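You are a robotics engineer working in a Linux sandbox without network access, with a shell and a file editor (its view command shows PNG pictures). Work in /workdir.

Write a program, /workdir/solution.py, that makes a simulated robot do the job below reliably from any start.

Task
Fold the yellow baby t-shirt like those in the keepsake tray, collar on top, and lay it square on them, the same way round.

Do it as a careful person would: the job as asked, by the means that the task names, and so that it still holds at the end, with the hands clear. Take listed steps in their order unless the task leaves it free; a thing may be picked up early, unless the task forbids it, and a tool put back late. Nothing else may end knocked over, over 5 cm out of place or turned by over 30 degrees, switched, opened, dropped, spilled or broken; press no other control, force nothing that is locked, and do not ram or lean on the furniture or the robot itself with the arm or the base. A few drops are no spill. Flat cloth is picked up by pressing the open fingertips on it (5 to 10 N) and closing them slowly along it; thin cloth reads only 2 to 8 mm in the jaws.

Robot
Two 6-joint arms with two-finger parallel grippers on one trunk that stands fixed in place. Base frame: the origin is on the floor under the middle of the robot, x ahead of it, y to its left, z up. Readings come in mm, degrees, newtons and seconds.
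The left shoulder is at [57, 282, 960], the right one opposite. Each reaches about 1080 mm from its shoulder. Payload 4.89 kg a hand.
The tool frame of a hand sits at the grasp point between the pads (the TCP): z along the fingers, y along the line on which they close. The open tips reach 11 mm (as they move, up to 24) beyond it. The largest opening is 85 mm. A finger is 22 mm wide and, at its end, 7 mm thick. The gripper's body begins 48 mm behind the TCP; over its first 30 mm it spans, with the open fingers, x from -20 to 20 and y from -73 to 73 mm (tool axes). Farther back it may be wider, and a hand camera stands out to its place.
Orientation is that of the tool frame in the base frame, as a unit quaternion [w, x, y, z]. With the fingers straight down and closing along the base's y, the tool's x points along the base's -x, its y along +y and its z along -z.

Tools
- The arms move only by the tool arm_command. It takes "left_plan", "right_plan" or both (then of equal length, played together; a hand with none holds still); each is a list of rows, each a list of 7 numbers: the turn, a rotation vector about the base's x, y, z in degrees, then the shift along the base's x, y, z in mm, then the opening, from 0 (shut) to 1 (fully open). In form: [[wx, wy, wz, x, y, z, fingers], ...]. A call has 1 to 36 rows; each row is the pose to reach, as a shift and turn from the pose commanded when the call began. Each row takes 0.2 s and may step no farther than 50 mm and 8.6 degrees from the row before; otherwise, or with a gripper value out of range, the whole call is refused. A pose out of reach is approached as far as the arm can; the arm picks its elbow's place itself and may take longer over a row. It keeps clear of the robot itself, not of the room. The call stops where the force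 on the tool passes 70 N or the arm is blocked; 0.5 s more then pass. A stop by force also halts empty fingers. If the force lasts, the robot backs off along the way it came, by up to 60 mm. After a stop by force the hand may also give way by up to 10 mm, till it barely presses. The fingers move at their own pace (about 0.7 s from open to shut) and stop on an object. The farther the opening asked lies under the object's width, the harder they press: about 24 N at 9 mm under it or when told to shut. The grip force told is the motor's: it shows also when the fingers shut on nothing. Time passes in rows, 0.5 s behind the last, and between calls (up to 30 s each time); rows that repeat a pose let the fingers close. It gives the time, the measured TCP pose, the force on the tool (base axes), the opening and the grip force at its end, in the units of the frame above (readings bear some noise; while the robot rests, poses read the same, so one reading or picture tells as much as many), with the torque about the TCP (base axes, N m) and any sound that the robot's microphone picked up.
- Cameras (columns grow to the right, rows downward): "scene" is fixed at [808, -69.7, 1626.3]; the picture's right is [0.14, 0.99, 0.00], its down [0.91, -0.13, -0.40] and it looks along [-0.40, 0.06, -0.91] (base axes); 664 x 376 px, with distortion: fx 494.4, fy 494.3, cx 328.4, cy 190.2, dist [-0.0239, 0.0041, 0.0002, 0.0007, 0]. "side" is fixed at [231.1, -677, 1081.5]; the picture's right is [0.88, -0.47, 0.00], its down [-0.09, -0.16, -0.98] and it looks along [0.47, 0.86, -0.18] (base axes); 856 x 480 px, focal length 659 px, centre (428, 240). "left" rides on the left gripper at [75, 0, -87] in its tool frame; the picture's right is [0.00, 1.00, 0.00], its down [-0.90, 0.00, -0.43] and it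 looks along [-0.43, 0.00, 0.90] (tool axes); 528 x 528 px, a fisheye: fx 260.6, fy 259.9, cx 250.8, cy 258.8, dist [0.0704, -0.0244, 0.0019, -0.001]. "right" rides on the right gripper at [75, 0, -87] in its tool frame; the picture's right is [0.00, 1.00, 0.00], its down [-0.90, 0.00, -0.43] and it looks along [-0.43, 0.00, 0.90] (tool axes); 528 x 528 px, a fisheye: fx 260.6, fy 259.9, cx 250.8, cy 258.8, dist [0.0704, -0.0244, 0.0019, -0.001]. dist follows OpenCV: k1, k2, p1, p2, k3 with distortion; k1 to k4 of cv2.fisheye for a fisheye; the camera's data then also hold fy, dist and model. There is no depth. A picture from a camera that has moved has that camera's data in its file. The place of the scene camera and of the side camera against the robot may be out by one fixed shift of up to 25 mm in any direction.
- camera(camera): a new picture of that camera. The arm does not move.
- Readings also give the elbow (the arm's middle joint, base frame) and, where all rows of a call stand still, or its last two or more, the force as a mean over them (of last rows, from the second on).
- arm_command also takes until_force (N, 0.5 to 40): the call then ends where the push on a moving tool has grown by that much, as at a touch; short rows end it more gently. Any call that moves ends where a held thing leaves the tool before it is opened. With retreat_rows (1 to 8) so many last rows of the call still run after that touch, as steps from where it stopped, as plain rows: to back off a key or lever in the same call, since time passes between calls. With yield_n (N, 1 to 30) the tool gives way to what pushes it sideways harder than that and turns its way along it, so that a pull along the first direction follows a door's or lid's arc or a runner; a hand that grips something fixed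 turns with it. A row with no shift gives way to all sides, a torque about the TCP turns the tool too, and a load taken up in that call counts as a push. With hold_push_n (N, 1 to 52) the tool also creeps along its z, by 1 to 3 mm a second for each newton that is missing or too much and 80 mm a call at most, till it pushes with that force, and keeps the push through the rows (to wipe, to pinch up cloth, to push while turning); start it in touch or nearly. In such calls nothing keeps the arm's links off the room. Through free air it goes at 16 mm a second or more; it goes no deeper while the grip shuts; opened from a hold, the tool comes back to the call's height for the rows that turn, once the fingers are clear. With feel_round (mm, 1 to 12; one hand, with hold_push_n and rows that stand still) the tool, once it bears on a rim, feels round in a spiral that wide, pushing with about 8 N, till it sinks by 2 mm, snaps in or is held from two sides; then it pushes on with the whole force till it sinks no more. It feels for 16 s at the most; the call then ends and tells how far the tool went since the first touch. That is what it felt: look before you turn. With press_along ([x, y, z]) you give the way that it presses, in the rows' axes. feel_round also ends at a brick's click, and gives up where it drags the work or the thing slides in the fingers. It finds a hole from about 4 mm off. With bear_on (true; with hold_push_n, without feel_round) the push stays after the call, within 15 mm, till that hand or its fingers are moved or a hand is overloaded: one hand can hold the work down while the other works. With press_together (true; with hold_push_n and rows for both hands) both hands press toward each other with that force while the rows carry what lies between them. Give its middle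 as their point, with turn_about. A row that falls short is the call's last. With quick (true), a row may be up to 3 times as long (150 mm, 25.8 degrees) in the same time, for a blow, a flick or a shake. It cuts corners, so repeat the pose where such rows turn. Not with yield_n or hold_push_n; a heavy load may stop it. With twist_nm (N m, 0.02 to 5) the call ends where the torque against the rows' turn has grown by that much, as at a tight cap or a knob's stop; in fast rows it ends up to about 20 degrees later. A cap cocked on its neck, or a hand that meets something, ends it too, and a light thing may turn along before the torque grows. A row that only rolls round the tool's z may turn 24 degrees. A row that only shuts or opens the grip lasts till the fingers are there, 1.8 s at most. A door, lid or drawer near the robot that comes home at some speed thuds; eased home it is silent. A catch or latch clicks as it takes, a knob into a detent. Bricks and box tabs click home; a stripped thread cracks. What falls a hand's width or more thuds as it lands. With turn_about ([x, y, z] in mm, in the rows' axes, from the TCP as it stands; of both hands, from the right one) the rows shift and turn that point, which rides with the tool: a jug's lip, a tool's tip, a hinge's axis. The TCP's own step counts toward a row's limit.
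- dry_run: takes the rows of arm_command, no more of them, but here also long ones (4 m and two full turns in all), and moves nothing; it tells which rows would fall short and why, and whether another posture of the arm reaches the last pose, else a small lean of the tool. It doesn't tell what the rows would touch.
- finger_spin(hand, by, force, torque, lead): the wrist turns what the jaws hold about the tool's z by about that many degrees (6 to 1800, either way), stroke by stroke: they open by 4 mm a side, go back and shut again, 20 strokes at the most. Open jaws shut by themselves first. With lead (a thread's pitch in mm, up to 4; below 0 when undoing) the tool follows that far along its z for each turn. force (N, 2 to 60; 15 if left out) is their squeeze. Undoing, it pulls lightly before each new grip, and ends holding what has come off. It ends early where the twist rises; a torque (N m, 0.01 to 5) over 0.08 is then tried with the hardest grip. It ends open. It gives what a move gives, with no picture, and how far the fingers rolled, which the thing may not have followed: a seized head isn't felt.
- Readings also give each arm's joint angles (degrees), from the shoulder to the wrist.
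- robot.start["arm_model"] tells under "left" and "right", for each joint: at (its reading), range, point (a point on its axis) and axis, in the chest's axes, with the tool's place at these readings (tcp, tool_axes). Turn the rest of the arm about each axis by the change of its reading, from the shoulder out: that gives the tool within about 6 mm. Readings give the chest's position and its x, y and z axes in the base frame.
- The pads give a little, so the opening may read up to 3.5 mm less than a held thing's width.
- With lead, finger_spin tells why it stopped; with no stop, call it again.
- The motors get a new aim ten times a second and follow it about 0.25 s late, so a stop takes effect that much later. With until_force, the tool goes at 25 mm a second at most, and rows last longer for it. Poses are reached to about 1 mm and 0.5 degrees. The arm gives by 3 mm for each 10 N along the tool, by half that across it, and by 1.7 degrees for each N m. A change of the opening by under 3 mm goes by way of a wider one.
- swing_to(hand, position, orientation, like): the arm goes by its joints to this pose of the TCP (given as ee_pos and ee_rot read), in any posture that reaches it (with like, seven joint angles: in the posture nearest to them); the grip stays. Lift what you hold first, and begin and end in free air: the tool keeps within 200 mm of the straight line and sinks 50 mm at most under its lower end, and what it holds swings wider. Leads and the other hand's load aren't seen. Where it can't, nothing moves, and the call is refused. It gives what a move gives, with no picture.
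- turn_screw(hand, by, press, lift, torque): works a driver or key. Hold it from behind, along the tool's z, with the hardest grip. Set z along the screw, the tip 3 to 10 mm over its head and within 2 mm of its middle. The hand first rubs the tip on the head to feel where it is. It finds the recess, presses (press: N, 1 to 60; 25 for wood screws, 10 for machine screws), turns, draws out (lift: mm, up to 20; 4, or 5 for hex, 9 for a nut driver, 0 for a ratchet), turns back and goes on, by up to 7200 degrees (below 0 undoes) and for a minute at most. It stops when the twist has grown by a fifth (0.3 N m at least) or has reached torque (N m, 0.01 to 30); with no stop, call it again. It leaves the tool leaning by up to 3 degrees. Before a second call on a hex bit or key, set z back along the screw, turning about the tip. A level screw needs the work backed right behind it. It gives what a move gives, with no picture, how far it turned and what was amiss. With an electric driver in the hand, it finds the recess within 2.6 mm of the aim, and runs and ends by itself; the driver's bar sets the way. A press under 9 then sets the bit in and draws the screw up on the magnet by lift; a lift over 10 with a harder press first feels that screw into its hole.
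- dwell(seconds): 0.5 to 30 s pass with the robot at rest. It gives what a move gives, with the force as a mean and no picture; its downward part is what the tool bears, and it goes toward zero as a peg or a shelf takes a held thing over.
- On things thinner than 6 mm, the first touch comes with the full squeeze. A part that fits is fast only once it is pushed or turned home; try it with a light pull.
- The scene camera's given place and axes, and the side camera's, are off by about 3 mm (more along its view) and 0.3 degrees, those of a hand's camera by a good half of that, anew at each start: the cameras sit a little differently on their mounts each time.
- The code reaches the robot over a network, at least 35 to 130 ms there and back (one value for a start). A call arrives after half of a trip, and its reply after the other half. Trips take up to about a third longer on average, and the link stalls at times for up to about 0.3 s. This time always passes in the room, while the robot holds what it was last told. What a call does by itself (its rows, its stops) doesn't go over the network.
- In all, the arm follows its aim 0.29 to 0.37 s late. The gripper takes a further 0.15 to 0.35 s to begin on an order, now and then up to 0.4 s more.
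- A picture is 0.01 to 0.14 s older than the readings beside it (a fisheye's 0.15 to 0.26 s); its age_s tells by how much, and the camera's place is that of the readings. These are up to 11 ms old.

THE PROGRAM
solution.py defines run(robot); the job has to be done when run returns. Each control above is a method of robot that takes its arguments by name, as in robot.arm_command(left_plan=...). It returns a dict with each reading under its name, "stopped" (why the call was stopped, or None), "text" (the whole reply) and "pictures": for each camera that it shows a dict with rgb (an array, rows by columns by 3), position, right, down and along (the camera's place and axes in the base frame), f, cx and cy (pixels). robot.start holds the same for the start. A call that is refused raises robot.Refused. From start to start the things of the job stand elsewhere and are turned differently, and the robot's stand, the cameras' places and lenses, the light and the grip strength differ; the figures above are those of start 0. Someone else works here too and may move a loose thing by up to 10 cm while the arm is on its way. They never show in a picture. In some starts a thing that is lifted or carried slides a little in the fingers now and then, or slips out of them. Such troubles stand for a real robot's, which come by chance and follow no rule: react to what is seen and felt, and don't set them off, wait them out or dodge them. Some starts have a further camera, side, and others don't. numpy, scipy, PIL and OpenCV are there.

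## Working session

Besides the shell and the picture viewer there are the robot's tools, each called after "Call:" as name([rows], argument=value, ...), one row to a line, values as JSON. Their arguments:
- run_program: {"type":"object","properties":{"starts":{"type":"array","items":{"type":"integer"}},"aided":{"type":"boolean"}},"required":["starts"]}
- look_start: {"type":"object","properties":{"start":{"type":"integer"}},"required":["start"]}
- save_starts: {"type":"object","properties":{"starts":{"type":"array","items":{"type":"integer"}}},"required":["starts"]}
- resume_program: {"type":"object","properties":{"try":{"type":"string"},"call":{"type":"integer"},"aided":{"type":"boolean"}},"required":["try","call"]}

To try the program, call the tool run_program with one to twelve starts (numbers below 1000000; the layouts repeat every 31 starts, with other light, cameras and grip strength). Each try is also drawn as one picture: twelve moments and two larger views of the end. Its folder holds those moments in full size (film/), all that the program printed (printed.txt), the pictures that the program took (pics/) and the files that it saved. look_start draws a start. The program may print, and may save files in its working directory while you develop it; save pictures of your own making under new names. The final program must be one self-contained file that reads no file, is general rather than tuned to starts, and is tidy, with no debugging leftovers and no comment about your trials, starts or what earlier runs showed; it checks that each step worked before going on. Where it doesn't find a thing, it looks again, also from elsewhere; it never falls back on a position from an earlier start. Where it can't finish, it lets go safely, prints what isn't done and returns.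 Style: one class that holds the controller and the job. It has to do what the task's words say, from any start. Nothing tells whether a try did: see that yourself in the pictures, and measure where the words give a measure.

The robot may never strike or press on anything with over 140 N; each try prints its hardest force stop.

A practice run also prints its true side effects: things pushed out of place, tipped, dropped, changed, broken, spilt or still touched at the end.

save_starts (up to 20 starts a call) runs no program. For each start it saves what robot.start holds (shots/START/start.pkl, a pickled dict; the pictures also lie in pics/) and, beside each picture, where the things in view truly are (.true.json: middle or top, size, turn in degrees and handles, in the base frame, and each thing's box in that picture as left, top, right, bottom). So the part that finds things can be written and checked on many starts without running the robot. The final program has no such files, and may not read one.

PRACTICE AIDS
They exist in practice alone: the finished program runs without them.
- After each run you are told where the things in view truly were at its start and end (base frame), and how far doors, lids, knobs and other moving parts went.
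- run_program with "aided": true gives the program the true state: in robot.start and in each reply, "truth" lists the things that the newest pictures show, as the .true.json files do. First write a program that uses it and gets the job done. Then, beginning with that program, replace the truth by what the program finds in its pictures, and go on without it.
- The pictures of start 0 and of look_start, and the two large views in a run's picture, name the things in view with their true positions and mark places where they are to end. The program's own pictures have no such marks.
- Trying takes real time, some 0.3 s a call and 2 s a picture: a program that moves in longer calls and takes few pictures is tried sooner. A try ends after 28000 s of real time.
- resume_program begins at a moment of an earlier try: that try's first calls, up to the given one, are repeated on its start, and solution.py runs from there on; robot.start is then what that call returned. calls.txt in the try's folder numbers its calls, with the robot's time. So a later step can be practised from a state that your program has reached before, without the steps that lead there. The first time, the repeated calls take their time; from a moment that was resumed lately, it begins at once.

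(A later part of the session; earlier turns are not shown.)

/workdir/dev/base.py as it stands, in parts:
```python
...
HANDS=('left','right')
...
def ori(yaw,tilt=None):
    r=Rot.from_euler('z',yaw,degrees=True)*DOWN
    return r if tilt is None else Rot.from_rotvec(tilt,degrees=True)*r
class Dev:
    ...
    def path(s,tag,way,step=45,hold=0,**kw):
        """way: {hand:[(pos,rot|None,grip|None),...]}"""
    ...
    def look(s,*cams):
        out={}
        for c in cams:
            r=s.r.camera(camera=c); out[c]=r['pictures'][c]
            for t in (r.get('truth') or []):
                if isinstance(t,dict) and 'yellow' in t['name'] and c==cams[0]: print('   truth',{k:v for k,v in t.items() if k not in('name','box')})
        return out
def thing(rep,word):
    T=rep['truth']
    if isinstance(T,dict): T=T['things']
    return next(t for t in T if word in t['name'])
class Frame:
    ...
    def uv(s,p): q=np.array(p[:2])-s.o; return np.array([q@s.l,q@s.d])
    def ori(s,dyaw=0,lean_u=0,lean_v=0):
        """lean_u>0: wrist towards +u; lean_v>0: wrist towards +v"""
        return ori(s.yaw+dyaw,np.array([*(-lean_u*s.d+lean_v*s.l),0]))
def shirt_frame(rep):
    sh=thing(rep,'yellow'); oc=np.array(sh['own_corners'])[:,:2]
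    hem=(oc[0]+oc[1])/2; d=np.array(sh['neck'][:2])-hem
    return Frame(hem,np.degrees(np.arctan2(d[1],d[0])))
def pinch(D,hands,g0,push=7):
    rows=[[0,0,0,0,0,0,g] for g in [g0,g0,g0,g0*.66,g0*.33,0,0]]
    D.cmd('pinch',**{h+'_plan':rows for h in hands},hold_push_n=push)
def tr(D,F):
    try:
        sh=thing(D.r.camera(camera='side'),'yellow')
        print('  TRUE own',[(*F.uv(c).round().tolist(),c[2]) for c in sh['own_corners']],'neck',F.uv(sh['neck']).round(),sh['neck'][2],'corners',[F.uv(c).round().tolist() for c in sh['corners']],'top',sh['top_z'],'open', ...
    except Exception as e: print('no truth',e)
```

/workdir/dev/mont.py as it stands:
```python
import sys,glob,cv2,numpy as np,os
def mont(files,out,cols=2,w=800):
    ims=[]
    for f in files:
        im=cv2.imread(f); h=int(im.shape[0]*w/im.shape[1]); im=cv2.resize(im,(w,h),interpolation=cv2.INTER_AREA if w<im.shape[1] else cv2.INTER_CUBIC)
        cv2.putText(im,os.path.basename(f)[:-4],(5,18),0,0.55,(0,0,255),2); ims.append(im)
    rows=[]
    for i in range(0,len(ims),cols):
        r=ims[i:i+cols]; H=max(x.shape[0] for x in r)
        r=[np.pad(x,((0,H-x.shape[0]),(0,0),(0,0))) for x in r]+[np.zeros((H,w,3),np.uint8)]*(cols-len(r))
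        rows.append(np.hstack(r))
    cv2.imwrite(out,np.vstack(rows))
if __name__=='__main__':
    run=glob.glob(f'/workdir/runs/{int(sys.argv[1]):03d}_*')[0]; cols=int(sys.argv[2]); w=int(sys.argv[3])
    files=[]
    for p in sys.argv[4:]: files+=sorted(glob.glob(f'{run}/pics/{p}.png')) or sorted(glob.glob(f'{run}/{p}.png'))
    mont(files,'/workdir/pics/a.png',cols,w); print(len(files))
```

Call:
run_program(starts=[0], aided=true)

```text
start 0: the program ran to its end; ended at 35 s after 24 calls; force stops 0; side effects: none; picture: runs/005_start0/film.png
truly, at the start (base frame, mm): yellow baby t-shirt middle [641.0, 64.0, 742.0], its own corners (two of the hem, then the upper outer ends) [[418.0, 24.0, 742.0], [614.0, -161.0, 744.0], [853.0, -15.0, 743.0], [549.0, 271.0, 743.0]], the middle of its top edge [751.0, 181.0, 742.0], 100% lying open; folded cream baby top middle [877.0, -264.0, 774.0], turned -34.0 degrees; folded blue baby top middle [876.0, -254.0, 754.0], turned -36.0 degrees; cream keepsake tray middle [877.0, -259.0, 752.0], turned -35.0 degrees
truly, at the end (base frame, mm): yellow baby t-shirt middle [640.0, 65.0, 747.0], its own corners (two of the hem, then the upper outer ends) [[460.0, -17.0, 742.0], [602.0, -119.0, 742.0], [721.0, 120.0, 741.0], [673.0, 125.0, 741.0]], the middle of its top edge [738.0, 186.0, 742.0], 67% lying open; folded cream baby top middle [877.0, -264.0, 774.0], turned -34.0 degrees; folded blue baby top middle [876.0, -254.0, 754.0], turned -36.0 degrees; cream keepsake tray middle [877.0, -259.0, 752.0], turned -35.0 degrees
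0.0, 742.0), (-117.0, 5.0, 744.0), (-185.0, 276.0, 743.0), (20.0, 251.0, 741.0)] neck [ 26. 341.] 742.0 corners [[104.0, 2.0], [-117.0, 5.0], [-185.0, 276.0], [94.0, 336.0]] top 759.0 open 0.82
   truth {'centre': [641.0, 65.0, 745.0], 'corners': [[442.0, 4.0, 742.0], [604.0, -145.0, 744.0], [840.0, 5.0, 743.0], [678.0, 240.0, 753.0]], 'top_z': 759.0, 'own_corners': [[463.0, -18.0, 742.0], [604.0, -145.0, 744.0], [840.0, 5.0, 743.0], [673.0, 128.0, 741.0]], 'lies_open': 0.82, 'neck': [731.0, 198.0, 742.0]}
[ 158.6] over t=23.5 stop=None l:[786.1, 97.0, 770.5] F[0.3, 0.2, -0.2] o29.3 g0.0 r:[593.6, -102.2, 766.2] F[-0.3, -0.9, 1.1] o29.5 g0.0
[ 183.4] pinch t=26.4 stop=None l:[786.8, 96.6, 766.1] F[0.5, 0.6, 8.2] o3.2 g23.8 r:[594.0, -102.1, 766.2] F[0.0, -1.1, 7.4] o3.1 g22.3
[ 216.9] lift t=29.1 stop=None l:[689.0, 188.0, 897.6] F[1.9, -1.3, -0.5] o2.8 g23.4 r:[498.3, -13.9, 897.8] F[0.2, -0.1, 0.3] o3.1 g22.3
  TRUE own [(77.0, -2.0, 742.0), (31.0, 7.0, 865.0), (34.0, 281.0, 785.0), (18.0, 249.0, 741.0)] neck [ 43. 338.] 771.0 corners [[107.0, 3.0], [31.0, 7.0], [39.0, 339.0], [95.0, 321.0]] top 886.0 open 0.28
[ 251.4] lay t=31.1 stop=None l:[743.9, 134.8, 823.2] F[-0.1, -1.0, 0.2] o2.8 g23.7 r:[557.3, -63.1, 824.0] F[0.1, -0.3, 0.2] o3.1 g21.8
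  TRUE own [(76.0, -1.0, 742.0), (-44.0, 10.0, 791.0), (-21.0, 279.0, 741.0), (18.0, 249.0, 741.0)] neck [ 14. 338.] 742.0 corners [[106.0, 3.0], [-44.0, 10.0], [-23.0, 352.0], [95.0, 321.0]] top 812.0 open 0.51
[ 284.3] lay t=33.1 stop=None l:[777.2, 105.0, 771.7] F[-0.8, 0.1, 0.6] o2.8 g23.2 r:[588.0, -95.7, 772.8] F[0.4, 0.7, 0.7] o3.1 g21.9
  TRUE own [(76.0, -1.0, 742.0), (-94.0, 19.0, 745.0), (-20.0, 278.0, 741.0), (18.0, 249.0, 741.0)] neck [ 13. 337.] 742.0 corners [[104.0, 3.0], [-94.0, 19.0], [-82.0, 314.0], [95.0, 321.0]] top 766.0 open 0.64
[ 295.6] open t=35.1 stop=None l:[788.7, 94.8, 949.9] F[-0.8, -0.3, 0.7] o29.6 g0.0 r:[597.8, -108.6, 950.4] F[-0.5, -0.1, 0.0] o30.0 g0.1
  TRUE own [(76.0, -1.0, 742.0), (-97.0, 22.0, 742.0), (-20.0, 278.0, 741.0), (18.0, 249.0, 741.0)] neck [ 13. 337.] 742.0 corners [[104.0, 3.0], [-98.0, 16.0], [-91.0, 321.0], [95.0, 321.0]] top 763.0 open 0.67
   truth {'centre': [640.0, 65.0, 747.0], 'corners': [[442.0, 5.0, 746.0], [598.0, -124.0, 753.0], [802.0, 103.0, 757.0], [667.0, 230.0, 748.0]], 'top_z': 763.0, 'own_corners': [[460.0, -17.0, 742.0], [602.0, -119.0, 742.0], [721.0, 120.0, 741.0], [673.0, 125.0, 741.0]], 'lies_open': 0.67, 'neck': [738.0, 186.0, 742.0]}
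```

```bash
cd /workdir; cat runs/005_start0/calls.txt | tr '\n' ';'; grep -v '^   truth' runs/005_start0/printed.txt | head -12| cut -c1-230; ls runs/005_start0/pics | grep png | tr '\n' ' '; python3 dev/mont.py 5 3 600 '00[1-9]_side' '0[1-9]*_side'
```

```text
1 3.1 s arm_command;2 11.3 s arm_command;3 14.0 s arm_command;4 14.1 s camera;5 16.0 s arm_command;6 16.0 s camera;7 18.5 s arm_command;8 18.5 s camera;9 21.2 s arm_command;10 21.2 s camera;11 21.3 s camera;12 21.3 s camera;13 23.5 s arm_command;14 26.4 s arm_command;15 29.1 s arm_command;16 29.2 s camera;17 31.1 s arm_command;18 31.1 s camera;19 33.1 s arm_command;20 33.1 s camera;21 35.1 s arm_command;22 35.1 s camera;23 35.1 s camera;24 35.2 s camera;[   3.7] over t=3.1 stop=None l:[666.2, 210.1, 769.2] F[0.2, -1.2, -0.4] o29.9 g0.0 r:[479.4, 7.8, 766.5] F[-0.1, 0.3, 0.9] o29.6 g0.0
[  56.4] pinch t=11.3 stop=None l:[666.6, 209.5, 766.3] F[-0.2, 0.0, 7.2] o3.5 g23.9 r:[479.8, 7.8, 766.4] F[-0.8, -1.0, 6.9] o6.6 g1.8
[  76.6] lift t=14.0 stop=None l:[759.2, 120.9, 896.2] F[0.3, -0.6, 0.1] o3.5 g23.6 r:[572.4, -81.2, 898.0] F[-0.1, 0.7, -0.2] o3.5 g24.1
  TRUE own [(-40.0, -0.0, 834.0), (-124.0, 3.0, 743.0), (-195.0, 273.0, 742.0), (-15.0, 264.0, 765.0)] neck [-45. 343.] 805.0 corners [[-124.0, 3.0], [-203.0, 264.0], [-48.0, 358.0], [-40.0, -0.0]] top 883.0 open 0.39
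[  97.4] lay t=16.0 stop=None l:[707.4, 172.2, 826.6] F[0.2, 0.2, 0.2] o3.5 g24.0 r:[517.9, -27.1, 822.9] F[-0.2, -0.7, -0.3] o3.4 g23.5
  TRUE own [(43.0, 2.0, 760.0), (-122.0, 4.0, 744.0), (-195.0, 273.0, 742.0), (18.0, 251.0, 741.0)] neck [ 13. 345.] 742.0 corners [[43.0, 2.0], [-122.0, 4.0], [-195.0, 273.0], [21.0, 358.0]] top 813.0 open 0.64
[ 136.1] lay t=18.5 stop=None l:[658.1, 214.3, 771.3] F[-0.5, -1.3, 0.5] o3.5 g23.8 r:[468.9, 14.0, 773.5] F[-0.1, 0.1, -0.6] o3.4 g23.3
  TRUE own [(73.0, -0.0, 742.0), (-117.0, 4.0, 744.0), (-185.0, 276.0, 743.0), (19.0, 251.0, 741.0)] neck [ 25. 341.] 742.0 corners [[102.0, -0.0], [-117.0, 4.0], [-185.0, 276.0], [91.0, 337.0]] top 760.0 open 0.81
[ 151.2] open t=21.2 stop=None l:[646.4, 226.9, 948.3] F[0.3, -0.6, 0.2] o29.3 g0.0 r:[462.1, 26.9, 954.5] F[0.7, 0.6, -0.8] o29.5 g0.1
  TRUE own [(73.0, 0.0, 742.0), (-117.0, 5.0, 744.0), (-185.0, 276.0, 743.0), (20.0, 251.0, 741.0)] neck [ 26. 341.] 742.0 corners [[104.0, 2.0], [-117.0, 5.0], [-185.0, 276.0], [94.0, 336.0]] top 759.0 open 0.82
[ 158.6] over t=23.5 stop=None l:[786.1, 97.0, 770.5] F[0.3, 0.2, -0.2] o29.3 g0.0 r:[593.6, -102.2, 766.2] F[-0.3, -0.9, 1.1] o29.5 g0.0
[ 183.4] pinch t=26.4 stop=None l:[786.8, 96.6, 766.1] F[0.5, 0.6, 8.2] o3.2 g23.8 r:[594.0, -102.1, 766.2] F[0.0, -1.1, 7.4] o3.1 g22.3
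000_left.png 000_right.png 000_scene.png 000_side.png 005_side.png 007_side.png 010_side.png 012_side.png 013_left.png 014_right.png 019_side.png 021_side.png 024_side.png 026_side.png 027_left.png 028_right.png 8
```

View /workdir/pics/a.png

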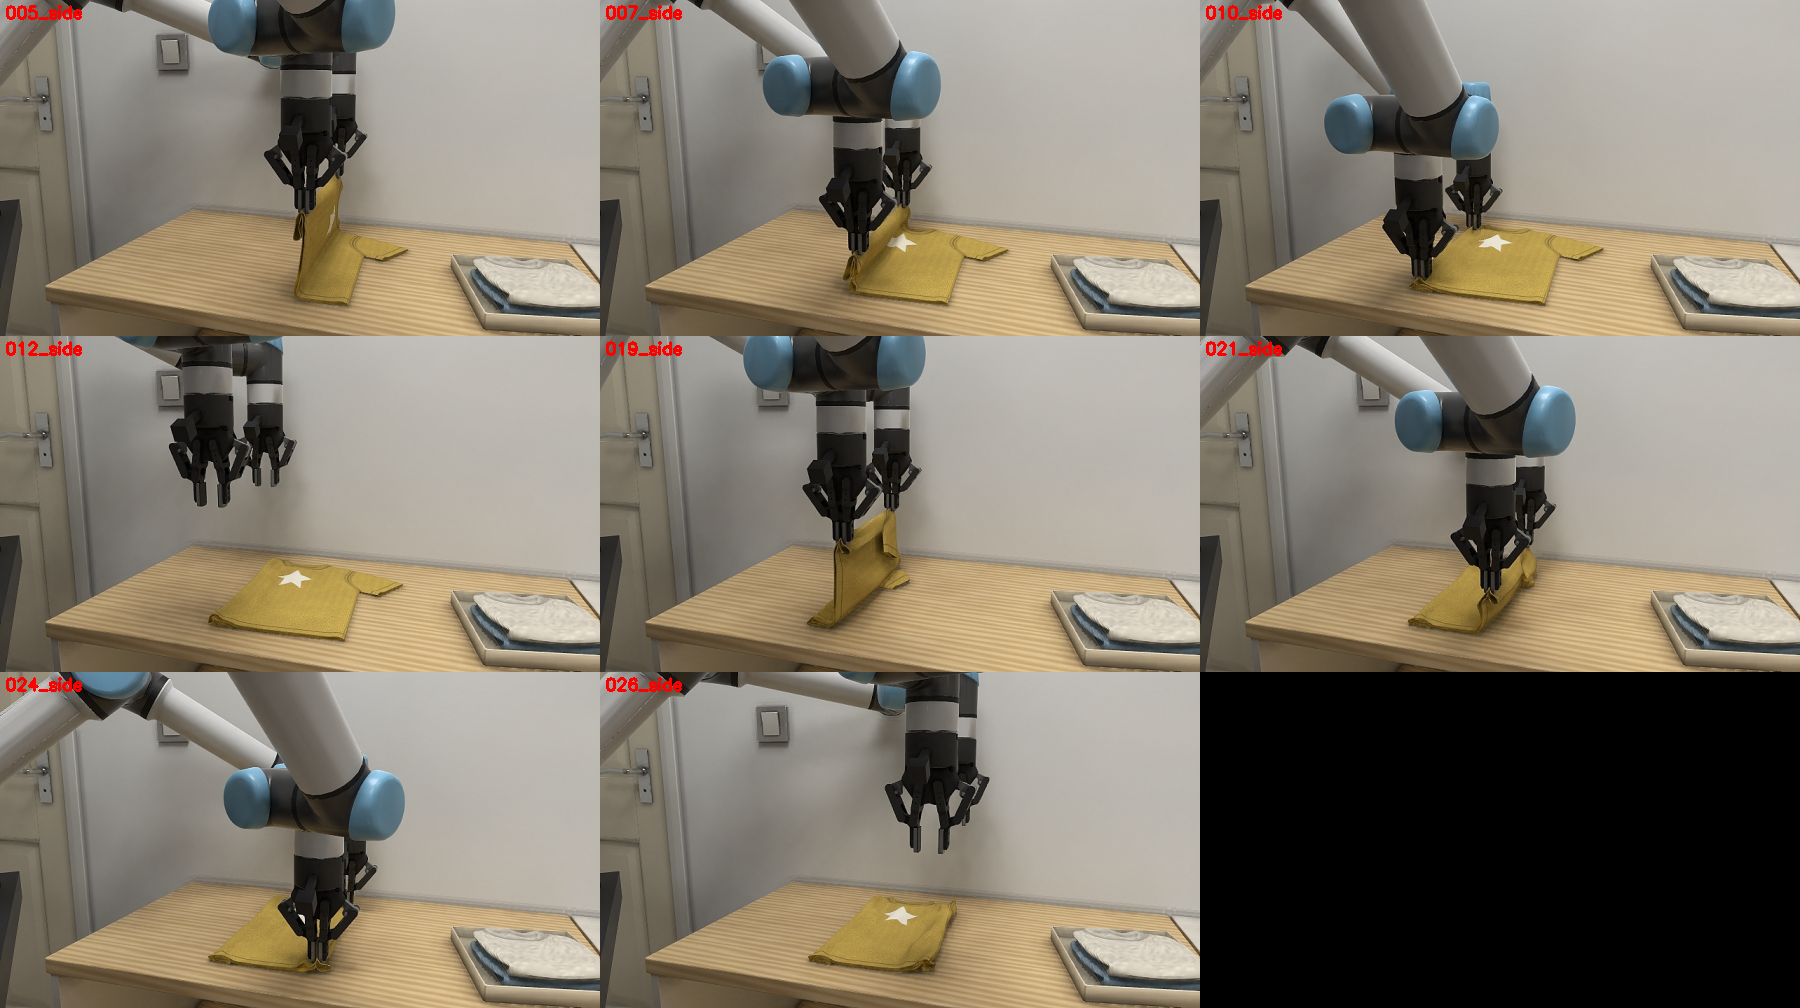

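```bash
cd /workdir; python3 -c "
import cv2,numpy as np
R='runs/005_start0/pics/'
def c(n,x0,y0,x1,y1): return cv2.resize(cv2.imread(R+n+'.png')[y0:y1,x0:x1],(600,450),interpolation=cv2.INTER_CUBIC)
a=np.hstack([c('012_side',280,290,520,470),c('021_side',280,280,520,460),c('026_side',280,290,520,470)])
b=np.hstack([c('014_right',60,60,460,360),c('028_right',100,60,500,360),c('027_left',100,0,500,300)])
cv2.imwrite('pics/a.png',np.vstack([a,b]))"
```

```text
(no output)
```

View /workdir/pics/a.png

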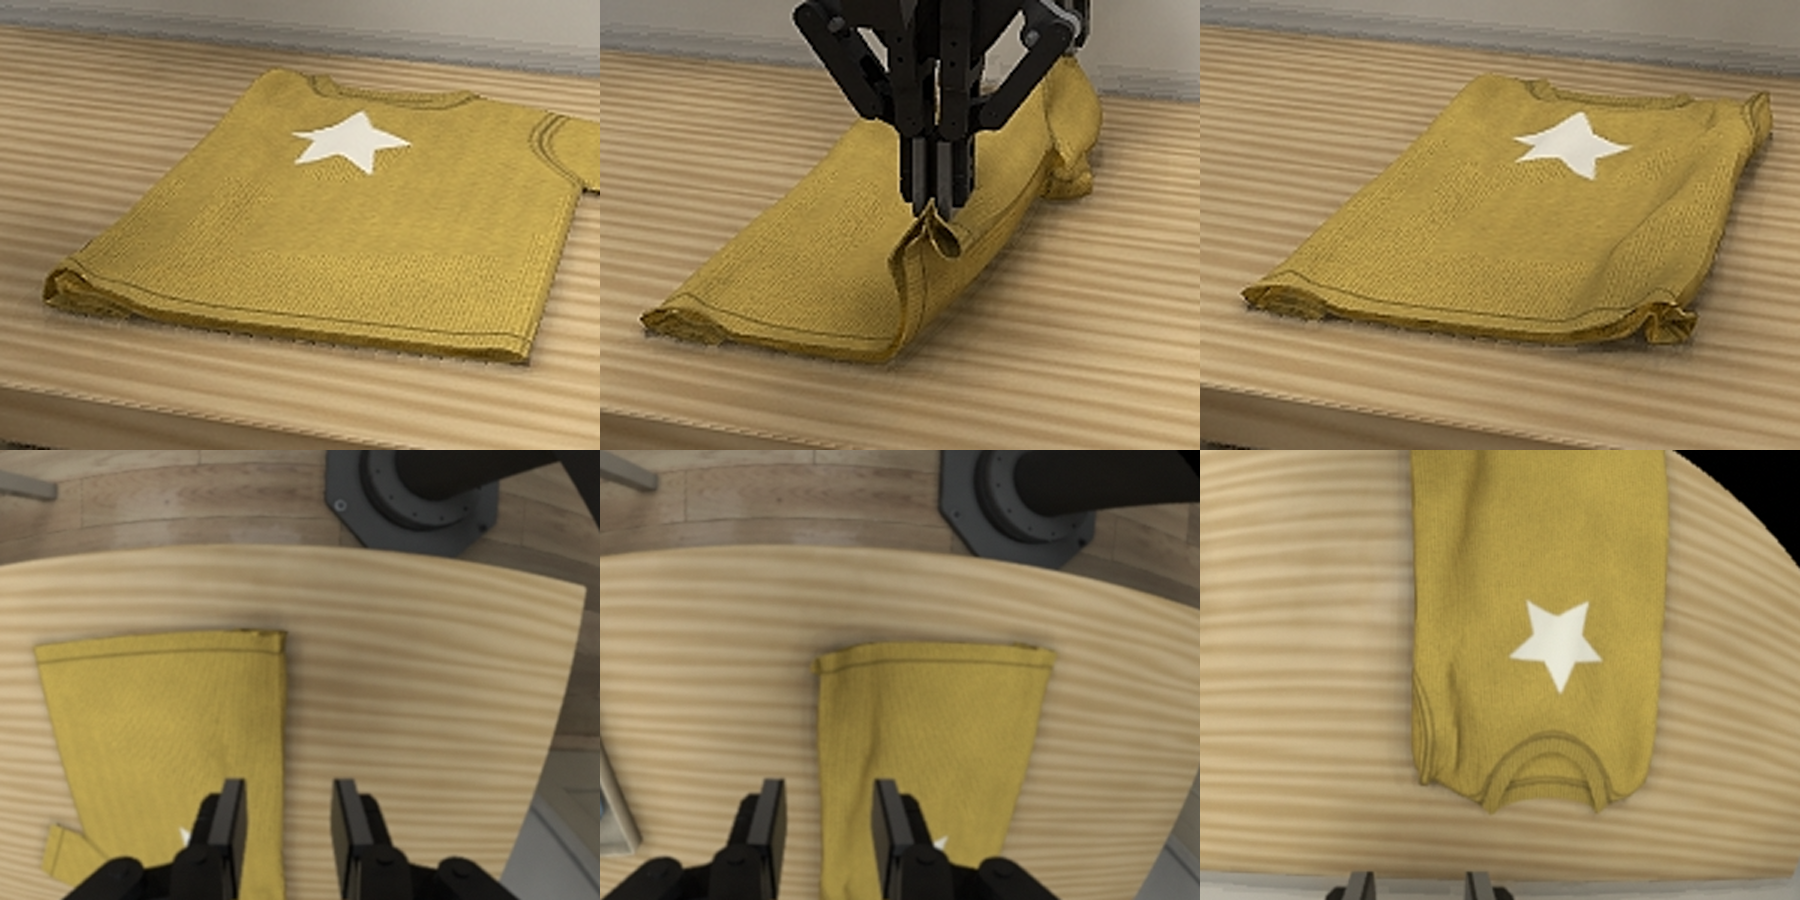

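```bash
cd /workdir; cat > dev/e3.py <<'EOF'
def under(D,F,side,u0,g0=0.35,vs=(305,30),lean=(0,0),extra=10,look=True):
    V=dict(zip(HANDS,vs)); LN=dict(zip(HANDS,lean))
    W=lambda pts:{h:[(F(side*(u0+du),V[h],z-ln*LN[h]*0.1),F.ori(0,side*ln*LN[h]),g) for du,z,ln,g in pts] for h in HANDS}
    D.path('over',W([(0,830,0,g0),(0,769,0,g0)]))
    pinch(D,HANDS,g0)
    D.path('lift',W([(-10,790,0,0),(-55,855,0,0),(-120,900,.3,0)]),step=30)
    tr(D,F)
    D.path('lay',W([(-100,880,.7,0),(-55,825,1,0)]),step=20)
    tr(D,F)
    D.path('lay',W([(-20,785,1,0),(extra,775,1,0)]),step=15)
    tr(D,F)
    D.path('open',W([(extra,775,1,0.25),(extra,775,1,0.25),(extra+25,830,1,0.25),(extra+15,950,0,g0)]))
    tr(D,F)
def run(robot):
    D=Dev(robot); F=shirt_frame(robot.start)
    under(D,F,1,70,lean=(0,30),extra=0)
    D.look('left','right')
    sh=thing(robot.camera(camera='side'),'yellow'); du=F.uv(sh['own_corners'][1])[0]+135
    print('shift',du)
    F=Frame(F(du,0,0),F.yaw)
    under(D,F,-1,70,lean=(0,30),extra=-8)
    D.look('left','right')
    D.path('away',{'left':[(F(330,150,1000),F.ori(),None)],'right':[(F(0,150,1000),F.ori(90),0.55)]})
    D.look('right','scene')
EOF
cat dev/base.py dev/e3.py > solution.py
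```

```text
(no output)
```

Call:
run_program(starts=[0], aided=true)

```text
start 0: the program ran to its end; ended at 39 s after 28 calls; force stops 0; side effects: none; picture: runs/006_start0/film.png
truly, at the start (base frame, mm): yellow baby t-shirt middle [641.0, 64.0, 742.0], its own corners (two of the hem, then the upper outer ends) [[418.0, 24.0, 742.0], [614.0, -161.0, 744.0], [853.0, -15.0, 743.0], [549.0, 271.0, 743.0]], the middle of its top edge [751.0, 181.0, 742.0], 100% lying open; folded cream baby top middle [877.0, -264.0, 774.0], turned -34.0 degrees; folded blue baby top middle [876.0, -254.0, 754.0], turned -36.0 degrees; cream keepsake tray middle [877.0, -259.0, 752.0], turned -35.0 degrees
truly, at the end (base frame, mm): yellow baby t-shirt middle [633.0, 72.0, 748.0], its own corners (two of the hem, then the upper outer ends) [[488.0, -40.0, 742.0], [525.0, -69.0, 742.0], [681.0, 149.0, 745.0], [707.0, 97.0, 741.0]], the middle of its top edge [739.0, 185.0, 742.0], 49% lying open
0.78, 'neck': [740.0, 189.0, 742.0]}
shift 12.192080850712998
[ 156.6] over t=22.2 stop=None l:[768.7, 113.6, 771.4] F[-0.4, -0.7, -0.6] o29.6 g0.2 r:[577.5, -86.0, 766.6] F[0.1, -0.5, 0.8] o29.6 g0.1
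[ 186.1] pinch t=26.1 stop=None l:[769.4, 113.8, 766.2] F[0.5, -1.1, 7.0] o3.4 g23.9 r:[577.7, -86.0, 766.4] F[1.0, -0.1, 6.5] o3.7 g17.9
[ 208.3] lift t=28.2 stop=None l:[681.0, 197.3, 895.9] F[-1.4, 0.2, 0.1] o3.4 g23.7 r:[489.9, -5.1, 896.0] F[0.2, 0.7, 0.2] o3.7 g18.0
  TRUE own [(29.0, -2.0, 742.0), (43.0, 1.0, 827.0), (21.0, 270.0, 752.0), (-34.0, 251.0, 741.0)] neck [ 48. 338.] 805.0 corners [[80.0, 0.0], [19.0, -2.0], [-32.0, 279.0], [56.0, 350.0]] top 884.0 open 0.28
[ 228.3] lay t=30.2 stop=None l:[725.9, 150.1, 825.3] F[-0.3, -0.2, -1.1] o3.4 g23.1 r:[540.1, -46.7, 822.0] F[0.9, 0.0, -0.4] o3.7 g17.4
  TRUE own [(29.0, -2.0, 742.0), (-17.0, 5.0, 757.0), (23.0, 269.0, 745.0), (-34.0, 251.0, 741.0)] neck [  7. 336.] 744.0 corners [[79.0, 1.0], [-25.0, 7.0], [-6.0, 349.0], [68.0, 336.0]] top 812.0 open 0.37
[ 244.5] lay t=32.2 stop=None l:[761.4, 119.6, 774.2] F[-0.1, -0.6, 0.6] o3.4 g23.2 r:[571.6, -80.9, 772.4] F[-0.3, 0.8, -0.7] o3.7 g17.1
  TRUE own [(28.0, 2.0, 742.0), (-19.0, 6.0, 742.0), (17.0, 271.0, 744.0), (-38.0, 251.0, 741.0)] neck [ -2. 339.] 742.0 corners [[78.0, 5.0], [-58.0, 5.0], [-62.0, 339.0], [57.0, 340.0]] top 764.0 open 0.48
[ 254.9] open t=34.6 stop=None l:[773.6, 109.0, 951.3] F[-0.2, -0.2, 0.5] o29.5 g0.1 r:[582.9, -93.7, 948.8] F[0.0, -0.3, -0.1] o29.7 g0.0
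  TRUE own [(28.0, 2.0, 742.0), (-19.0, 6.0, 742.0), (17.0, 271.0, 745.0), (-38.0, 251.0, 741.0)] neck [ -1. 337.] 742.0 corners [[78.0, 5.0], [-63.0, 6.0], [-75.0, 330.0], [59.0, 339.0]] top 763.0 open 0.49
   truth {'centre': [633.0, 72.0, 748.0], 'corners': [[454.0, -3.0, 743.0], [557.0, -99.0, 756.0], [788.0, 129.0, 753.0], [697.0, 227.0, 748.0]], 'top_z': 763.0, 'own_corners': [[488.0, -40.0, 742.0], [525.0, -69.0, 742.0], [681.0, 149.0, 745.0], [707.0, 97.0, 741.0]], 'lies_open': 0.49, 'neck': [739.0, 185.0, 742.0]}
[ 262.2] away t=38.5 stop=None l:[368.1, 274.9, 999.5] F[-0.1, 1.2, 0.6] o29.5 g0.0 r:[612.0, 50.1, 1000.2] F[-0.3, -0.5, -0.4] o49.7 g0.0
   truth {'centre': [633.0, 72.0, 748.0], 'corners': [[454.0, -3.0, 743.0], [557.0, -99.0, 756.0], [788.0, 129.0, 753.0], [697.0, 227.0, 748.0]], 'top_z': 763.0, 'own_corners': [[488.0, -40.0, 742.0], [525.0, -69.0, 742.0], [681.0, 149.0, 745.0], [707.0, 97.0, 741.0]], 'lies_open': 0.49, 'neck': [739.0, 185.0, 742.0]}
```

```bash
cd /workdir; grep -v '^   truth' runs/006_start0/printed.txt | head -10| cut -c1-230; ls runs/006_start0/pics | grep png | tr '\n' ' '; cat > dev/crop.py <<'EOF'
import sys,glob,cv2,numpy as np,os
# crop.py run cols w x0,y0,x1,y1 patterns...
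run=glob.glob(f'/workdir/runs/{int(sys.argv[1]):03d}_*')[0]; cols=int(sys.argv[2]); w=int(sys.argv[3])
ims=[];box=None
for p in sys.argv[4:]:
    if ',' in p: box=list(map(int,p.split(','))); continue
    for f in sorted(glob.glob(f'{run}/pics/{p}.png')) or sorted(glob.glob(f'{run}/{p}.png')):
        im=cv2.imread(f)
        if box: im=im[box[1]:box[3],box[0]:box[2]]
        im=cv2.resize(im,(w,int(im.shape[0]*w/im.shape[1])),interpolation=cv2.INTER_CUBIC if w>im.shape[1] else cv2.INTER_AREA)
        cv2.putText(im,os.path.basename(f)[:-4],(5,18),0,0.55,(0,0,255),2); ims.append(im)
rows=[]
for i in range(0,len(ims),cols):
    r=ims[i:i+cols]; H=max(x.shape[0] for x in r)
    rows.append(np.hstack([np.pad(x,((0,H-x.shape[0]),(0,0),(0,0))) for x in r]+[np.zeros((H,w,3),np.uint8)]*(cols-len(r))))
cv2.imwrite('/workdir/pics/a.png',np.vstack(rows))
EOF
python3 dev/crop.py 6 4 420 270,240,550,460 '00[1-9]_side' '0[1-9]*_side' 0,0,528,440 '03[0-9]_right'
```

```text
[   3.0] over t=3.0 stop=None l:[672.1, 202.3, 769.5] F[0.2, -1.2, -0.3] o29.5 g0.0 r:[486.2, 4.1, 767.0] F[-0.1, 0.3, 0.4] o30.4 g0.0
[  49.6] pinch t=10.7 stop=None l:[672.3, 202.6, 766.3] F[0.7, -0.3, 6.8] o7.2 g2.7 r:[487.0, 4.3, 766.2] F[-0.6, -1.1, 6.8] o4.2 g6.8
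[  73.0] lift t=12.8 stop=None l:[762.2, 120.0, 895.7] F[-0.6, -0.2, -0.3] o3.7 g23.7 r:[575.9, -81.5, 895.8] F[1.1, -0.1, 1.1] o3.8 g7.0
  TRUE own [(-48.0, 1.0, 821.0), (-123.0, 2.0, 744.0), (-198.0, 271.0, 742.0), (-19.0, 267.0, 752.0)] neck [-52. 344.] 811.0 corners [[-123.0, 2.0], [-206.0, 262.0], [-57.0, 358.0], [-46.0, 1.0]] top 883.0 open 0.39
[ 105.9] lay t=14.8 stop=None l:[712.0, 164.6, 826.6] F[0.0, -0.6, 0.3] o3.7 g23.5 r:[520.7, -37.2, 825.2] F[0.0, 0.6, -0.1] o3.6 g5.9
  TRUE own [(15.0, -1.0, 753.0), (-123.0, 2.0, 744.0), (-198.0, 271.0, 743.0), (-16.0, 255.0, 741.0)] neck [-16. 341.] 756.0 corners [[17.0, -2.0], [-123.0, 2.0], [-198.0, 271.0], [6.0, 354.0]] top 814.0 open 0.58
[ 136.3] lay t=16.8 stop=None l:[674.9, 201.0, 775.0] F[0.4, 0.1, 0.6] o3.7 g23.5 r:[486.8, 3.0, 768.5] F[0.1, 0.6, 0.3] o3.6 g5.9
  TRUE own [(43.0, 2.0, 742.0), (-123.0, 2.0, 745.0), (-196.0, 272.0, 743.0), (-16.0, 255.0, 741.0)] neck [ 12. 342.] 742.0 corners [[75.0, 3.0], [-123.0, 2.0], [-196.0, 272.0], [58.0, 356.0]] top 765.0 open 0.76
[ 148.7] open t=19.9 stop=None l:[661.7, 210.2, 947.2] F[-0.2, -0.5, 0.6] o29.6 g0.0 r:[476.1, 11.1, 955.1] F[0.6, -0.5, 0.3] o29.6 g0.0
  TRUE own [(53.0, 1.0, 742.0), (-123.0, 2.0, 745.0), (-196.0, 272.0, 743.0), (-16.0, 255.0, 741.0)] neck [ 13. 341.] 742.0 corners [[93.0, 7.0], [-123.0, 2.0], [-196.0, 272.0], [60.0, 352.0]] top 761.0 open 0.78
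000_left.png 000_right.png 000_scene.png 000_side.png 005_side.png 007_side.png 010_side.png 012_side.png 013_left.png 014_right.png 015_side.png 021_side.png 023_side.png 025_side.png 028_side.png 029_left.png 030_right.png 032_right.png 033_scene.png 
```

View /workdir/pics/a.png

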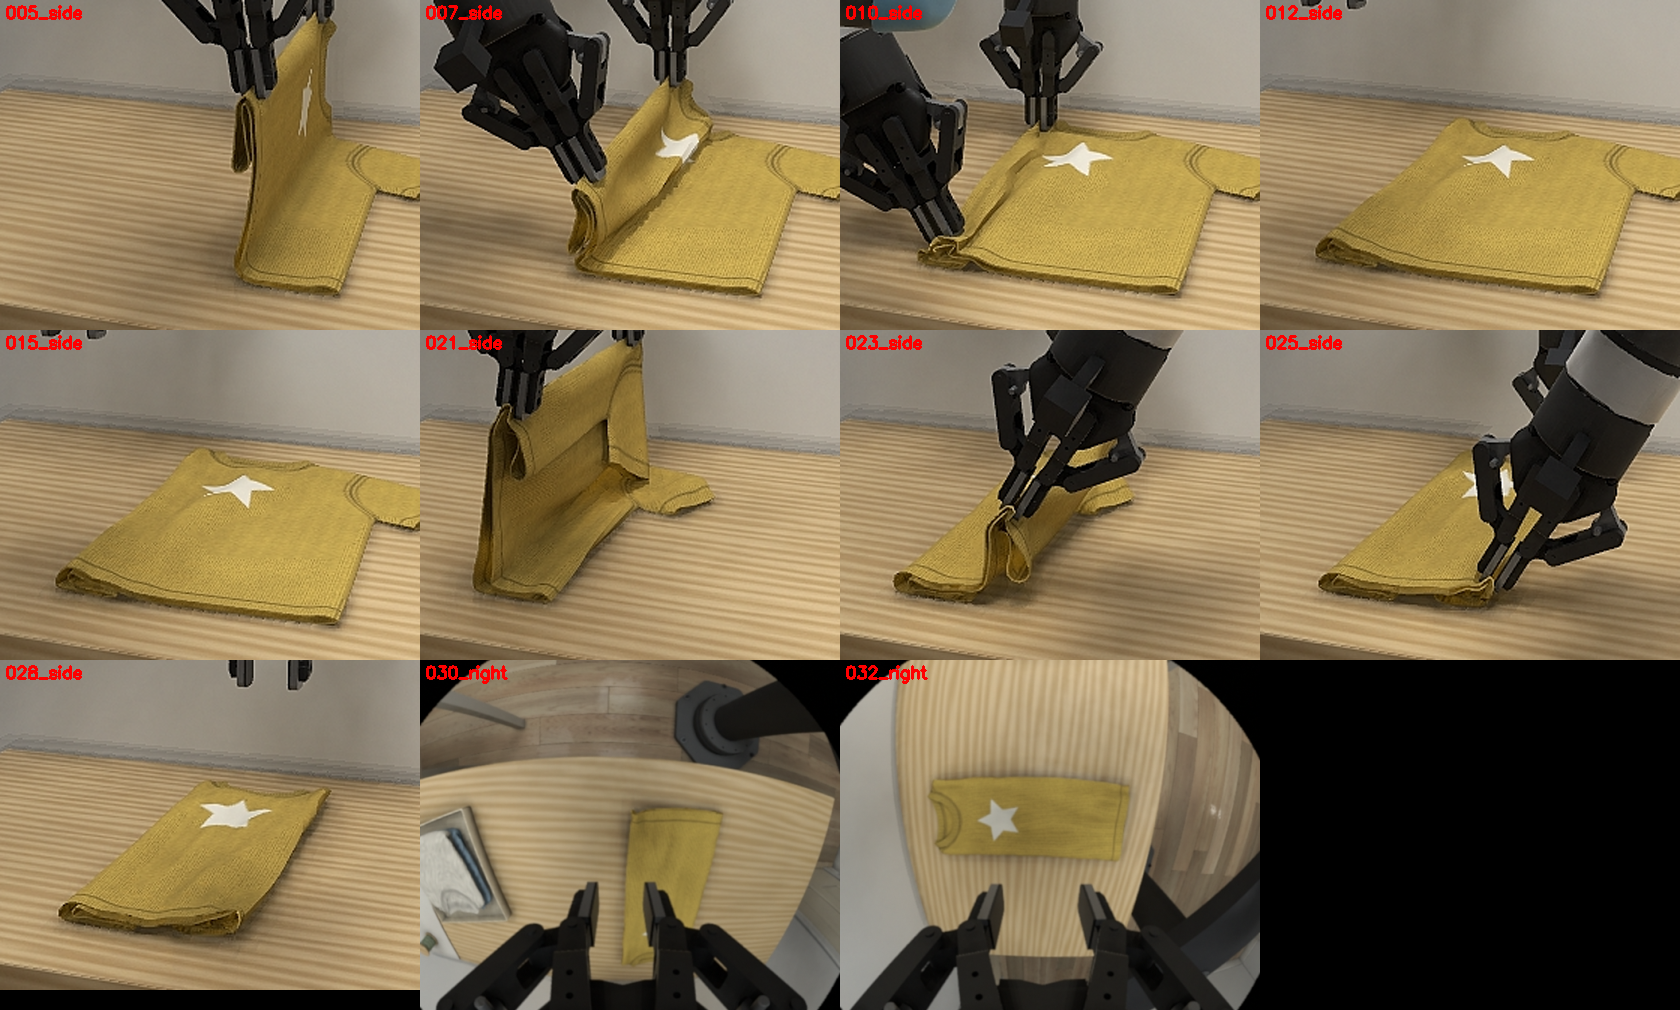

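```bash
cd /workdir; cat > dev/e4.py <<'EOF'
def run(robot):
    D=Dev(robot); F=Frame((516,-68.5),46.7); T=Frame((877,-264),56)
    h='right'; g0=0.55
    D.path('over',{h:[(F(0,175,900),F.ori(-90),g0),(F(0,175,772),None,g0)]})
    pinch(D,[h],g0)
    D.path('lift',{h:[(F(0,175,850),None,0)]},step=25)
    tr(D,F)
    D.path('lift',{h:[(F(0,175,1020),None,0)]},step=30)
    tr(D,F); D.look('left')
    D.path('carry',{h:[(T(0,80,1020),T.ori(-90),0),(T(0,80,975),T.ori(-90),0)]},step=35,hold=2)
    tr(D,T)
    D.path('lay',{h:[(T(0,0,885),T.ori(-90,0,-20),0)]},step=20)
    tr(D,T)
    D.path('lay',{h:[(T(0,-60,830),T.ori(-90,0,-40),0),(T(0,-89,815),T.ori(-90,0,-45),0)]},step=15)
    tr(D,T)
    D.path('open',{h:[(None,None,0.25),(None,None,0.25),(T(0,-130,860),None,0.25),(T(0,-60,980),T.ori(-90),1)]})
    tr(D,T); D.look('right')
EOF
cat dev/base.py dev/e4.py > solution.py
```

```text
(no output)
```

Call:
resume_program(try="006_start0", call=28, aided=true)

```text
start 0: the program ran to its end; ended at 53 s after 16 calls; force stops 0; side effects: none; picture: runs/007_start0/film.png
truly, at the start (base frame, mm): yellow baby t-shirt middle [641.0, 64.0, 742.0], its own corners (two of the hem, then the upper outer ends) [[418.0, 24.0, 742.0], [614.0, -161.0, 744.0], [853.0, -15.0, 743.0], [549.0, 271.0, 743.0]], the middle of its top edge [751.0, 181.0, 742.0], 100% lying open; folded cream baby top middle [877.0, -264.0, 774.0], turned -34.0 degrees; folded blue baby top middle [876.0, -254.0, 754.0], turned -36.0 degrees; cream keepsake tray middle [877.0, -259.0, 752.0], turned -35.0 degrees
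truly, at the end (base frame, mm): yellow baby t-shirt middle [633.0, 72.0, 748.0], its own corners (two of the hem, then the upper outer ends) [[488.0, -40.0, 742.0], [525.0, -69.0, 742.0], [681.0, 149.0, 745.0], [707.0, 97.0, 741.0]], the middle of its top edge [739.0, 185.0, 742.0], 49% lying open
s [[90.0, 5.0], [-51.0, 6.0], [-63.0, 330.0], [71.0, 339.0]] top 763.0 open 0.49
[   7.4] lift t=47.8 stop=None l:[368.2, 274.8, 999.9] F[-0.1, 0.3, -0.2] o29.1 g0.0 r:[636.3, 59.4, 1018.2] F[-0.4, 0.0, -0.1] o0.1 g19.4
  TRUE own [(40.0, 2.0, 742.0), (-7.0, 6.0, 742.0), (29.0, 271.0, 745.0), (-26.0, 251.0, 741.0)] neck [ 12. 337.] 742.0 corners [[90.0, 5.0], [-51.0, 6.0], [-63.0, 330.0], [71.0, 339.0]] top 763.0 open 0.49
   truth {'centre': [633.0, 72.0, 748.0], 'corners': [[454.0, -3.0, 743.0], [557.0, -99.0, 756.0], [788.0, 129.0, 753.0], [697.0, 227.0, 748.0]], 'top_z': 763.0, 'own_corners': [[488.0, -40.0, 742.0], [525.0, -69.0, 742.0], [681.0, 149.0, 745.0], [707.0, 97.0, 741.0]], 'lies_open': 0.49, 'neck': [739.0, 185.0, 742.0]}
[  10.6] carry t=48.8 stop=None l:[368.2, 274.9, 999.9] F[0.0, 0.7, 0.6] o29.1 g0.0 r:[636.4, 59.5, 1018.2] F[-0.4, 0.0, -0.8] o0.1 g18.9
  TRUE own [(448.0, -32.0, 742.0), (401.0, -35.0, 742.0), (393.0, 233.0, 745.0), (343.0, 204.0, 741.0)] neck [365. 295.] 742.0 corners [[497.0, -20.0], [358.0, -42.0], [294.0, 276.0], [424.0, 306.0]] top 763.0 open 0.49
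[  12.5] lay t=49.8 stop=None l:[368.2, 274.9, 999.9] F[0.1, -0.2, -0.2] o29.1 g0.1 r:[636.4, 59.5, 1018.2] F[-0.3, -0.9, 0.3] o0.1 g19.6
  TRUE own [(448.0, -32.0, 742.0), (401.0, -35.0, 742.0), (393.0, 233.0, 745.0), (343.0, 204.0, 741.0)] neck [365. 295.] 742.0 corners [[497.0, -20.0], [358.0, -42.0], [294.0, 276.0], [424.0, 306.0]] top 763.0 open 0.49
[  14.8] lay t=50.8 stop=None l:[368.2, 274.9, 999.9] F[0.2, -1.0, -0.2] o29.1 g0.0 r:[637.4, 58.1, 1017.0] F[0.6, -0.8, -0.1] o0.1 g19.7
  TRUE own [(448.0, -32.0, 742.0), (401.0, -35.0, 742.0), (393.0, 233.0, 745.0), (343.0, 204.0, 741.0)] neck [365. 295.] 742.0 corners [[497.0, -20.0], [358.0, -42.0], [294.0, 276.0], [424.0, 306.0]] top 763.0 open 0.49
[  16.9] open t=52.6 stop=None l:[368.2, 274.8, 999.9] F[0.0, -0.4, -0.1] o29.1 g0.1 r:[639.6, 49.3, 1013.4] F[0.9, -0.6, -0.4] o20.9 g0.0
  TRUE own [(448.0, -32.0, 742.0), (401.0, -35.0, 742.0), (393.0, 233.0, 745.0), (343.0, 204.0, 741.0)] neck [365. 295.] 742.0 corners [[497.0, -20.0], [358.0, -42.0], [294.0, 276.0], [424.0, 306.0]] top 763.0 open 0.49
   truth {'centre': [633.0, 72.0, 748.0], 'corners': [[454.0, -3.0, 743.0], [557.0, -99.0, 756.0], [788.0, 129.0, 753.0], [697.0, 227.0, 748.0]], 'top_z': 763.0, 'own_corners': [[488.0, -40.0, 742.0], [525.0, -69.0, 742.0], [681.0, 149.0, 745.0], [707.0, 97.0, 741.0]], 'lies_open': 0.49, 'neck': [739.0, 185.0, 742.0]}
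```

```bash
cd /workdir; grep -v 'TRUE\|truth' runs/007_start0/printed.txt | cut -c1-420; cat runs/007_start0/calls.txt | tail -18 | tr '\n' ';'
```

```text
[   1.8] over t=41.4 stop=None l:[368.2, 274.9, 999.9] F[0.3, 0.0, 0.2] o29.1 g0.0 r:[620.0, 56.5, 960.4] F[0.1, -0.6, -0.6] o47.5 g0.0
[   3.5] pinch t=44.3 stop=None l:[368.2, 274.9, 999.9] F[-0.3, -0.4, -0.5] o29.1 g0.1 r:[620.1, 56.2, 943.2] F[-0.1, 0.1, 0.1] o0.1 g19.3
[   5.2] lift t=45.8 stop=None l:[368.2, 274.9, 999.9] F[0.8, -0.2, -0.2] o29.1 g0.1 r:[636.4, 60.0, 850.9] F[0.5, 0.4, 0.2] o0.1 g19.6
[   7.4] lift t=47.8 stop=None l:[368.2, 274.8, 999.9] F[-0.1, 0.3, -0.2] o29.1 g0.0 r:[636.3, 59.4, 1018.2] F[-0.4, 0.0, -0.1] o0.1 g19.4
[  10.6] carry t=48.8 stop=None l:[368.2, 274.9, 999.9] F[0.0, 0.7, 0.6] o29.1 g0.0 r:[636.4, 59.5, 1018.2] F[-0.4, 0.0, -0.8] o0.1 g18.9
[  12.5] lay t=49.8 stop=None l:[368.2, 274.9, 999.9] F[0.1, -0.2, -0.2] o29.1 g0.1 r:[636.4, 59.5, 1018.2] F[-0.3, -0.9, 0.3] o0.1 g19.6
[  14.8] lay t=50.8 stop=None l:[368.2, 274.9, 999.9] F[0.2, -1.0, -0.2] o29.1 g0.0 r:[637.4, 58.1, 1017.0] F[0.6, -0.8, -0.1] o0.1 g19.7
[  16.9] open t=52.6 stop=None l:[368.2, 274.8, 999.9] F[0.0, -0.4, -0.1] o29.1 g0.1 r:[639.6, 49.3, 1013.4] F[0.9, -0.6, -0.4] o20.9 g0.0
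27 38.6 s camera;28 38.6 s camera;29 41.4 s arm_command;30 44.3 s arm_command;31 45.8 s arm_command;32 45.9 s camera;33 47.8 s arm_command;34 47.8 s camera;35 47.9 s camera;36 48.8 s arm_command;37 48.9 s camera;38 49.8 s arm_command;39 49.9 s camera;40 50.8 s arm_command;41 50.8 s camera;42 52.6 s arm_command;43 52.6 s camera;44 52.7 s camera;
```

```bash
cd /workdir; sed -i "s/D.path('over',{h:\[(F(0,175,900),F.ori(-90),g0)/D.path('over',{h:[(F(0,175,950),F.ori(0),g0),(F(0,175,900),F.ori(-90),g0)/" dev/e4.py; cat dev/base.py dev/e4.py > solution.py
```

```text
(no output)
```

Call:
resume_program(try="006_start0", call=28, aided=true)

```text
start 0: the program ran to its end; ended at 68 s after 16 calls; force stops 0; side effects: none; picture: runs/008_start0/film.png
truly, at the start (base frame, mm): yellow baby t-shirt middle [641.0, 64.0, 742.0], its own corners (two of the hem, then the upper outer ends) [[418.0, 24.0, 742.0], [614.0, -161.0, 744.0], [853.0, -15.0, 743.0], [549.0, 271.0, 743.0]], the middle of its top edge [751.0, 181.0, 742.0], 100% lying open; folded cream baby top middle [877.0, -264.0, 774.0], turned -34.0 degrees; folded blue baby top middle [876.0, -254.0, 754.0], turned -36.0 degrees; cream keepsake tray middle [877.0, -259.0, 752.0], turned -35.0 degrees
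truly, at the end (base frame, mm): yellow baby t-shirt middle [863.0, -266.0, 805.0], its own corners (two of the hem, then the upper outer ends) [[856.0, -250.0, 786.0], [900.0, -241.0, 793.0], [853.0, -222.0, 812.0], [868.0, -185.0, 785.0]], the middle of its top edge [916.0, -218.0, 786.0], 24% lying open; folded cream baby top middle [877.0, -264.0, 774.0], turned -34.0 degrees; folded blue baby top middle [876.0, -254.0, 754.0], turned -36.0 degrees; cream keepsake tray middle [877.0, -259.0, 752.0], turned -35.0 degrees; green twine spool middle [1184.0, -244.0, 765.0], turned 135.0 degrees
)] neck [-11. 296.] 742.0 corners [[-59.0, 58.0], [-82.0, 277.0], [56.0, 305.0], [70.0, 22.0]] top 841.0 open 0.35
[  72.9] lift t=56.0 stop=None l:[368.1, 274.8, 999.9] F[0.3, -0.2, -0.4] o29.1 g0.0 r:[636.0, 57.6, 1021.3] F[-0.1, -0.1, -1.1] o6.1 g3.3
  TRUE own [(11.0, 99.0, 815.0), (-21.0, 166.0, 838.0), (31.0, 195.0, 893.0), (23.0, 173.0, 816.0)] neck [-14. 194.] 852.0 corners [[-12.0, 104.0], [-71.0, 223.0], [59.0, 246.0], [38.0, 125.0]] top 1017.0 open 0.14
   truth {'centre': [635.0, 58.0, 916.0], 'corners': [[597.0, -2.0, 834.0], [719.0, 46.0, 874.0], [640.0, 150.0, 855.0], [573.0, 47.0, 855.0]], 'top_z': 1017.0, 'own_corners': [[577.0, 10.0, 816.0], [644.0, 38.0, 838.0], [626.0, 95.0, 893.0], [616.0, 72.0, 816.0]], 'lies_open': 0.14, 'neck': [658.0, 62.0, 852.0]}
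[  91.4] carry t=59.0 stop=None l:[368.4, 274.8, 999.9] F[-0.6, -0.5, 0.0] o29.1 g0.2 r:[897.6, -179.4, 1018.2] F[-0.5, 0.0, -0.7] o6.1 g3.6
  TRUE own [(32.0, 4.0, 813.0), (10.0, 75.0, 835.0), (63.0, 101.0, 889.0), (55.0, 78.0, 810.0)] neck [16. 97.] 848.0 corners [[25.0, 3.0], [-38.0, 132.0], [83.0, 155.0], [63.0, 26.0]] top 1014.0 open 0.14
[ 115.1] lay t=61.6 stop=None l:[368.2, 274.8, 999.9] F[-0.2, -0.1, -0.5] o29.1 g0.0 r:[878.2, -262.2, 886.3] F[0.2, -1.0, -0.2] o6.1 g2.9
  TRUE own [(25.0, -0.0, 786.0), (1.0, 45.0, 786.0), (40.0, 66.0, 801.0), (52.0, 65.0, 785.0)] neck [-9. 85.] 786.0 corners [[48.0, -40.0], [-49.0, -9.0], [-44.0, 102.0], [108.0, 91.0]] top 882.0 open 0.2
[ 141.9] lay t=64.1 stop=None l:[368.2, 274.9, 999.9] F[0.7, -0.8, -0.1] o29.1 g0.1 r:[828.9, -339.3, 815.1] F[-0.1, -0.1, 0.2] o6.1 g2.7
  TRUE own [(25.0, -0.0, 786.0), (-6.0, 30.0, 799.0), (44.0, 16.0, 815.0), (52.0, 60.0, 785.0)] neck [-5. 57.] 787.0 corners [[48.0, -67.0], [-50.0, -87.0], [-79.0, 48.0], [110.0, 47.0]] top 837.0 open 0.24
[ 168.7] open t=67.6 stop=None l:[368.1, 275.1, 999.9] F[0.9, -0.6, -0.4] o29.1 g0.0 r:[843.4, -313.2, 980.5] F[-0.8, -0.4, -0.1] o85.2 g0.0
  TRUE own [(25.0, -0.0, 786.0), (-6.0, 32.0, 793.0), (43.0, 21.0, 812.0), (52.0, 60.0, 785.0)] neck [-7. 60.] 786.0 corners [[74.0, -33.0], [-44.0, -91.0], [-81.0, 51.0], [108.0, 50.0]] top 838.0 open 0.24
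   truth {'centre': [863.0, -266.0, 805.0], 'corners': [[797.0, -250.0, 792.0], [863.0, -364.0, 801.0], [973.0, -267.0, 791.0], [815.0, -162.0, 793.0]], 'top_z': 838.0, 'own_corners': [[856.0, -250.0, 786.0], [900.0, -241.0, 793.0], [853.0, -222.0, 812.0], [868.0, -185.0, 785.0]], 'lies_open': 0.24, 'neck': [916.0, -218.0, 786.0]}
```

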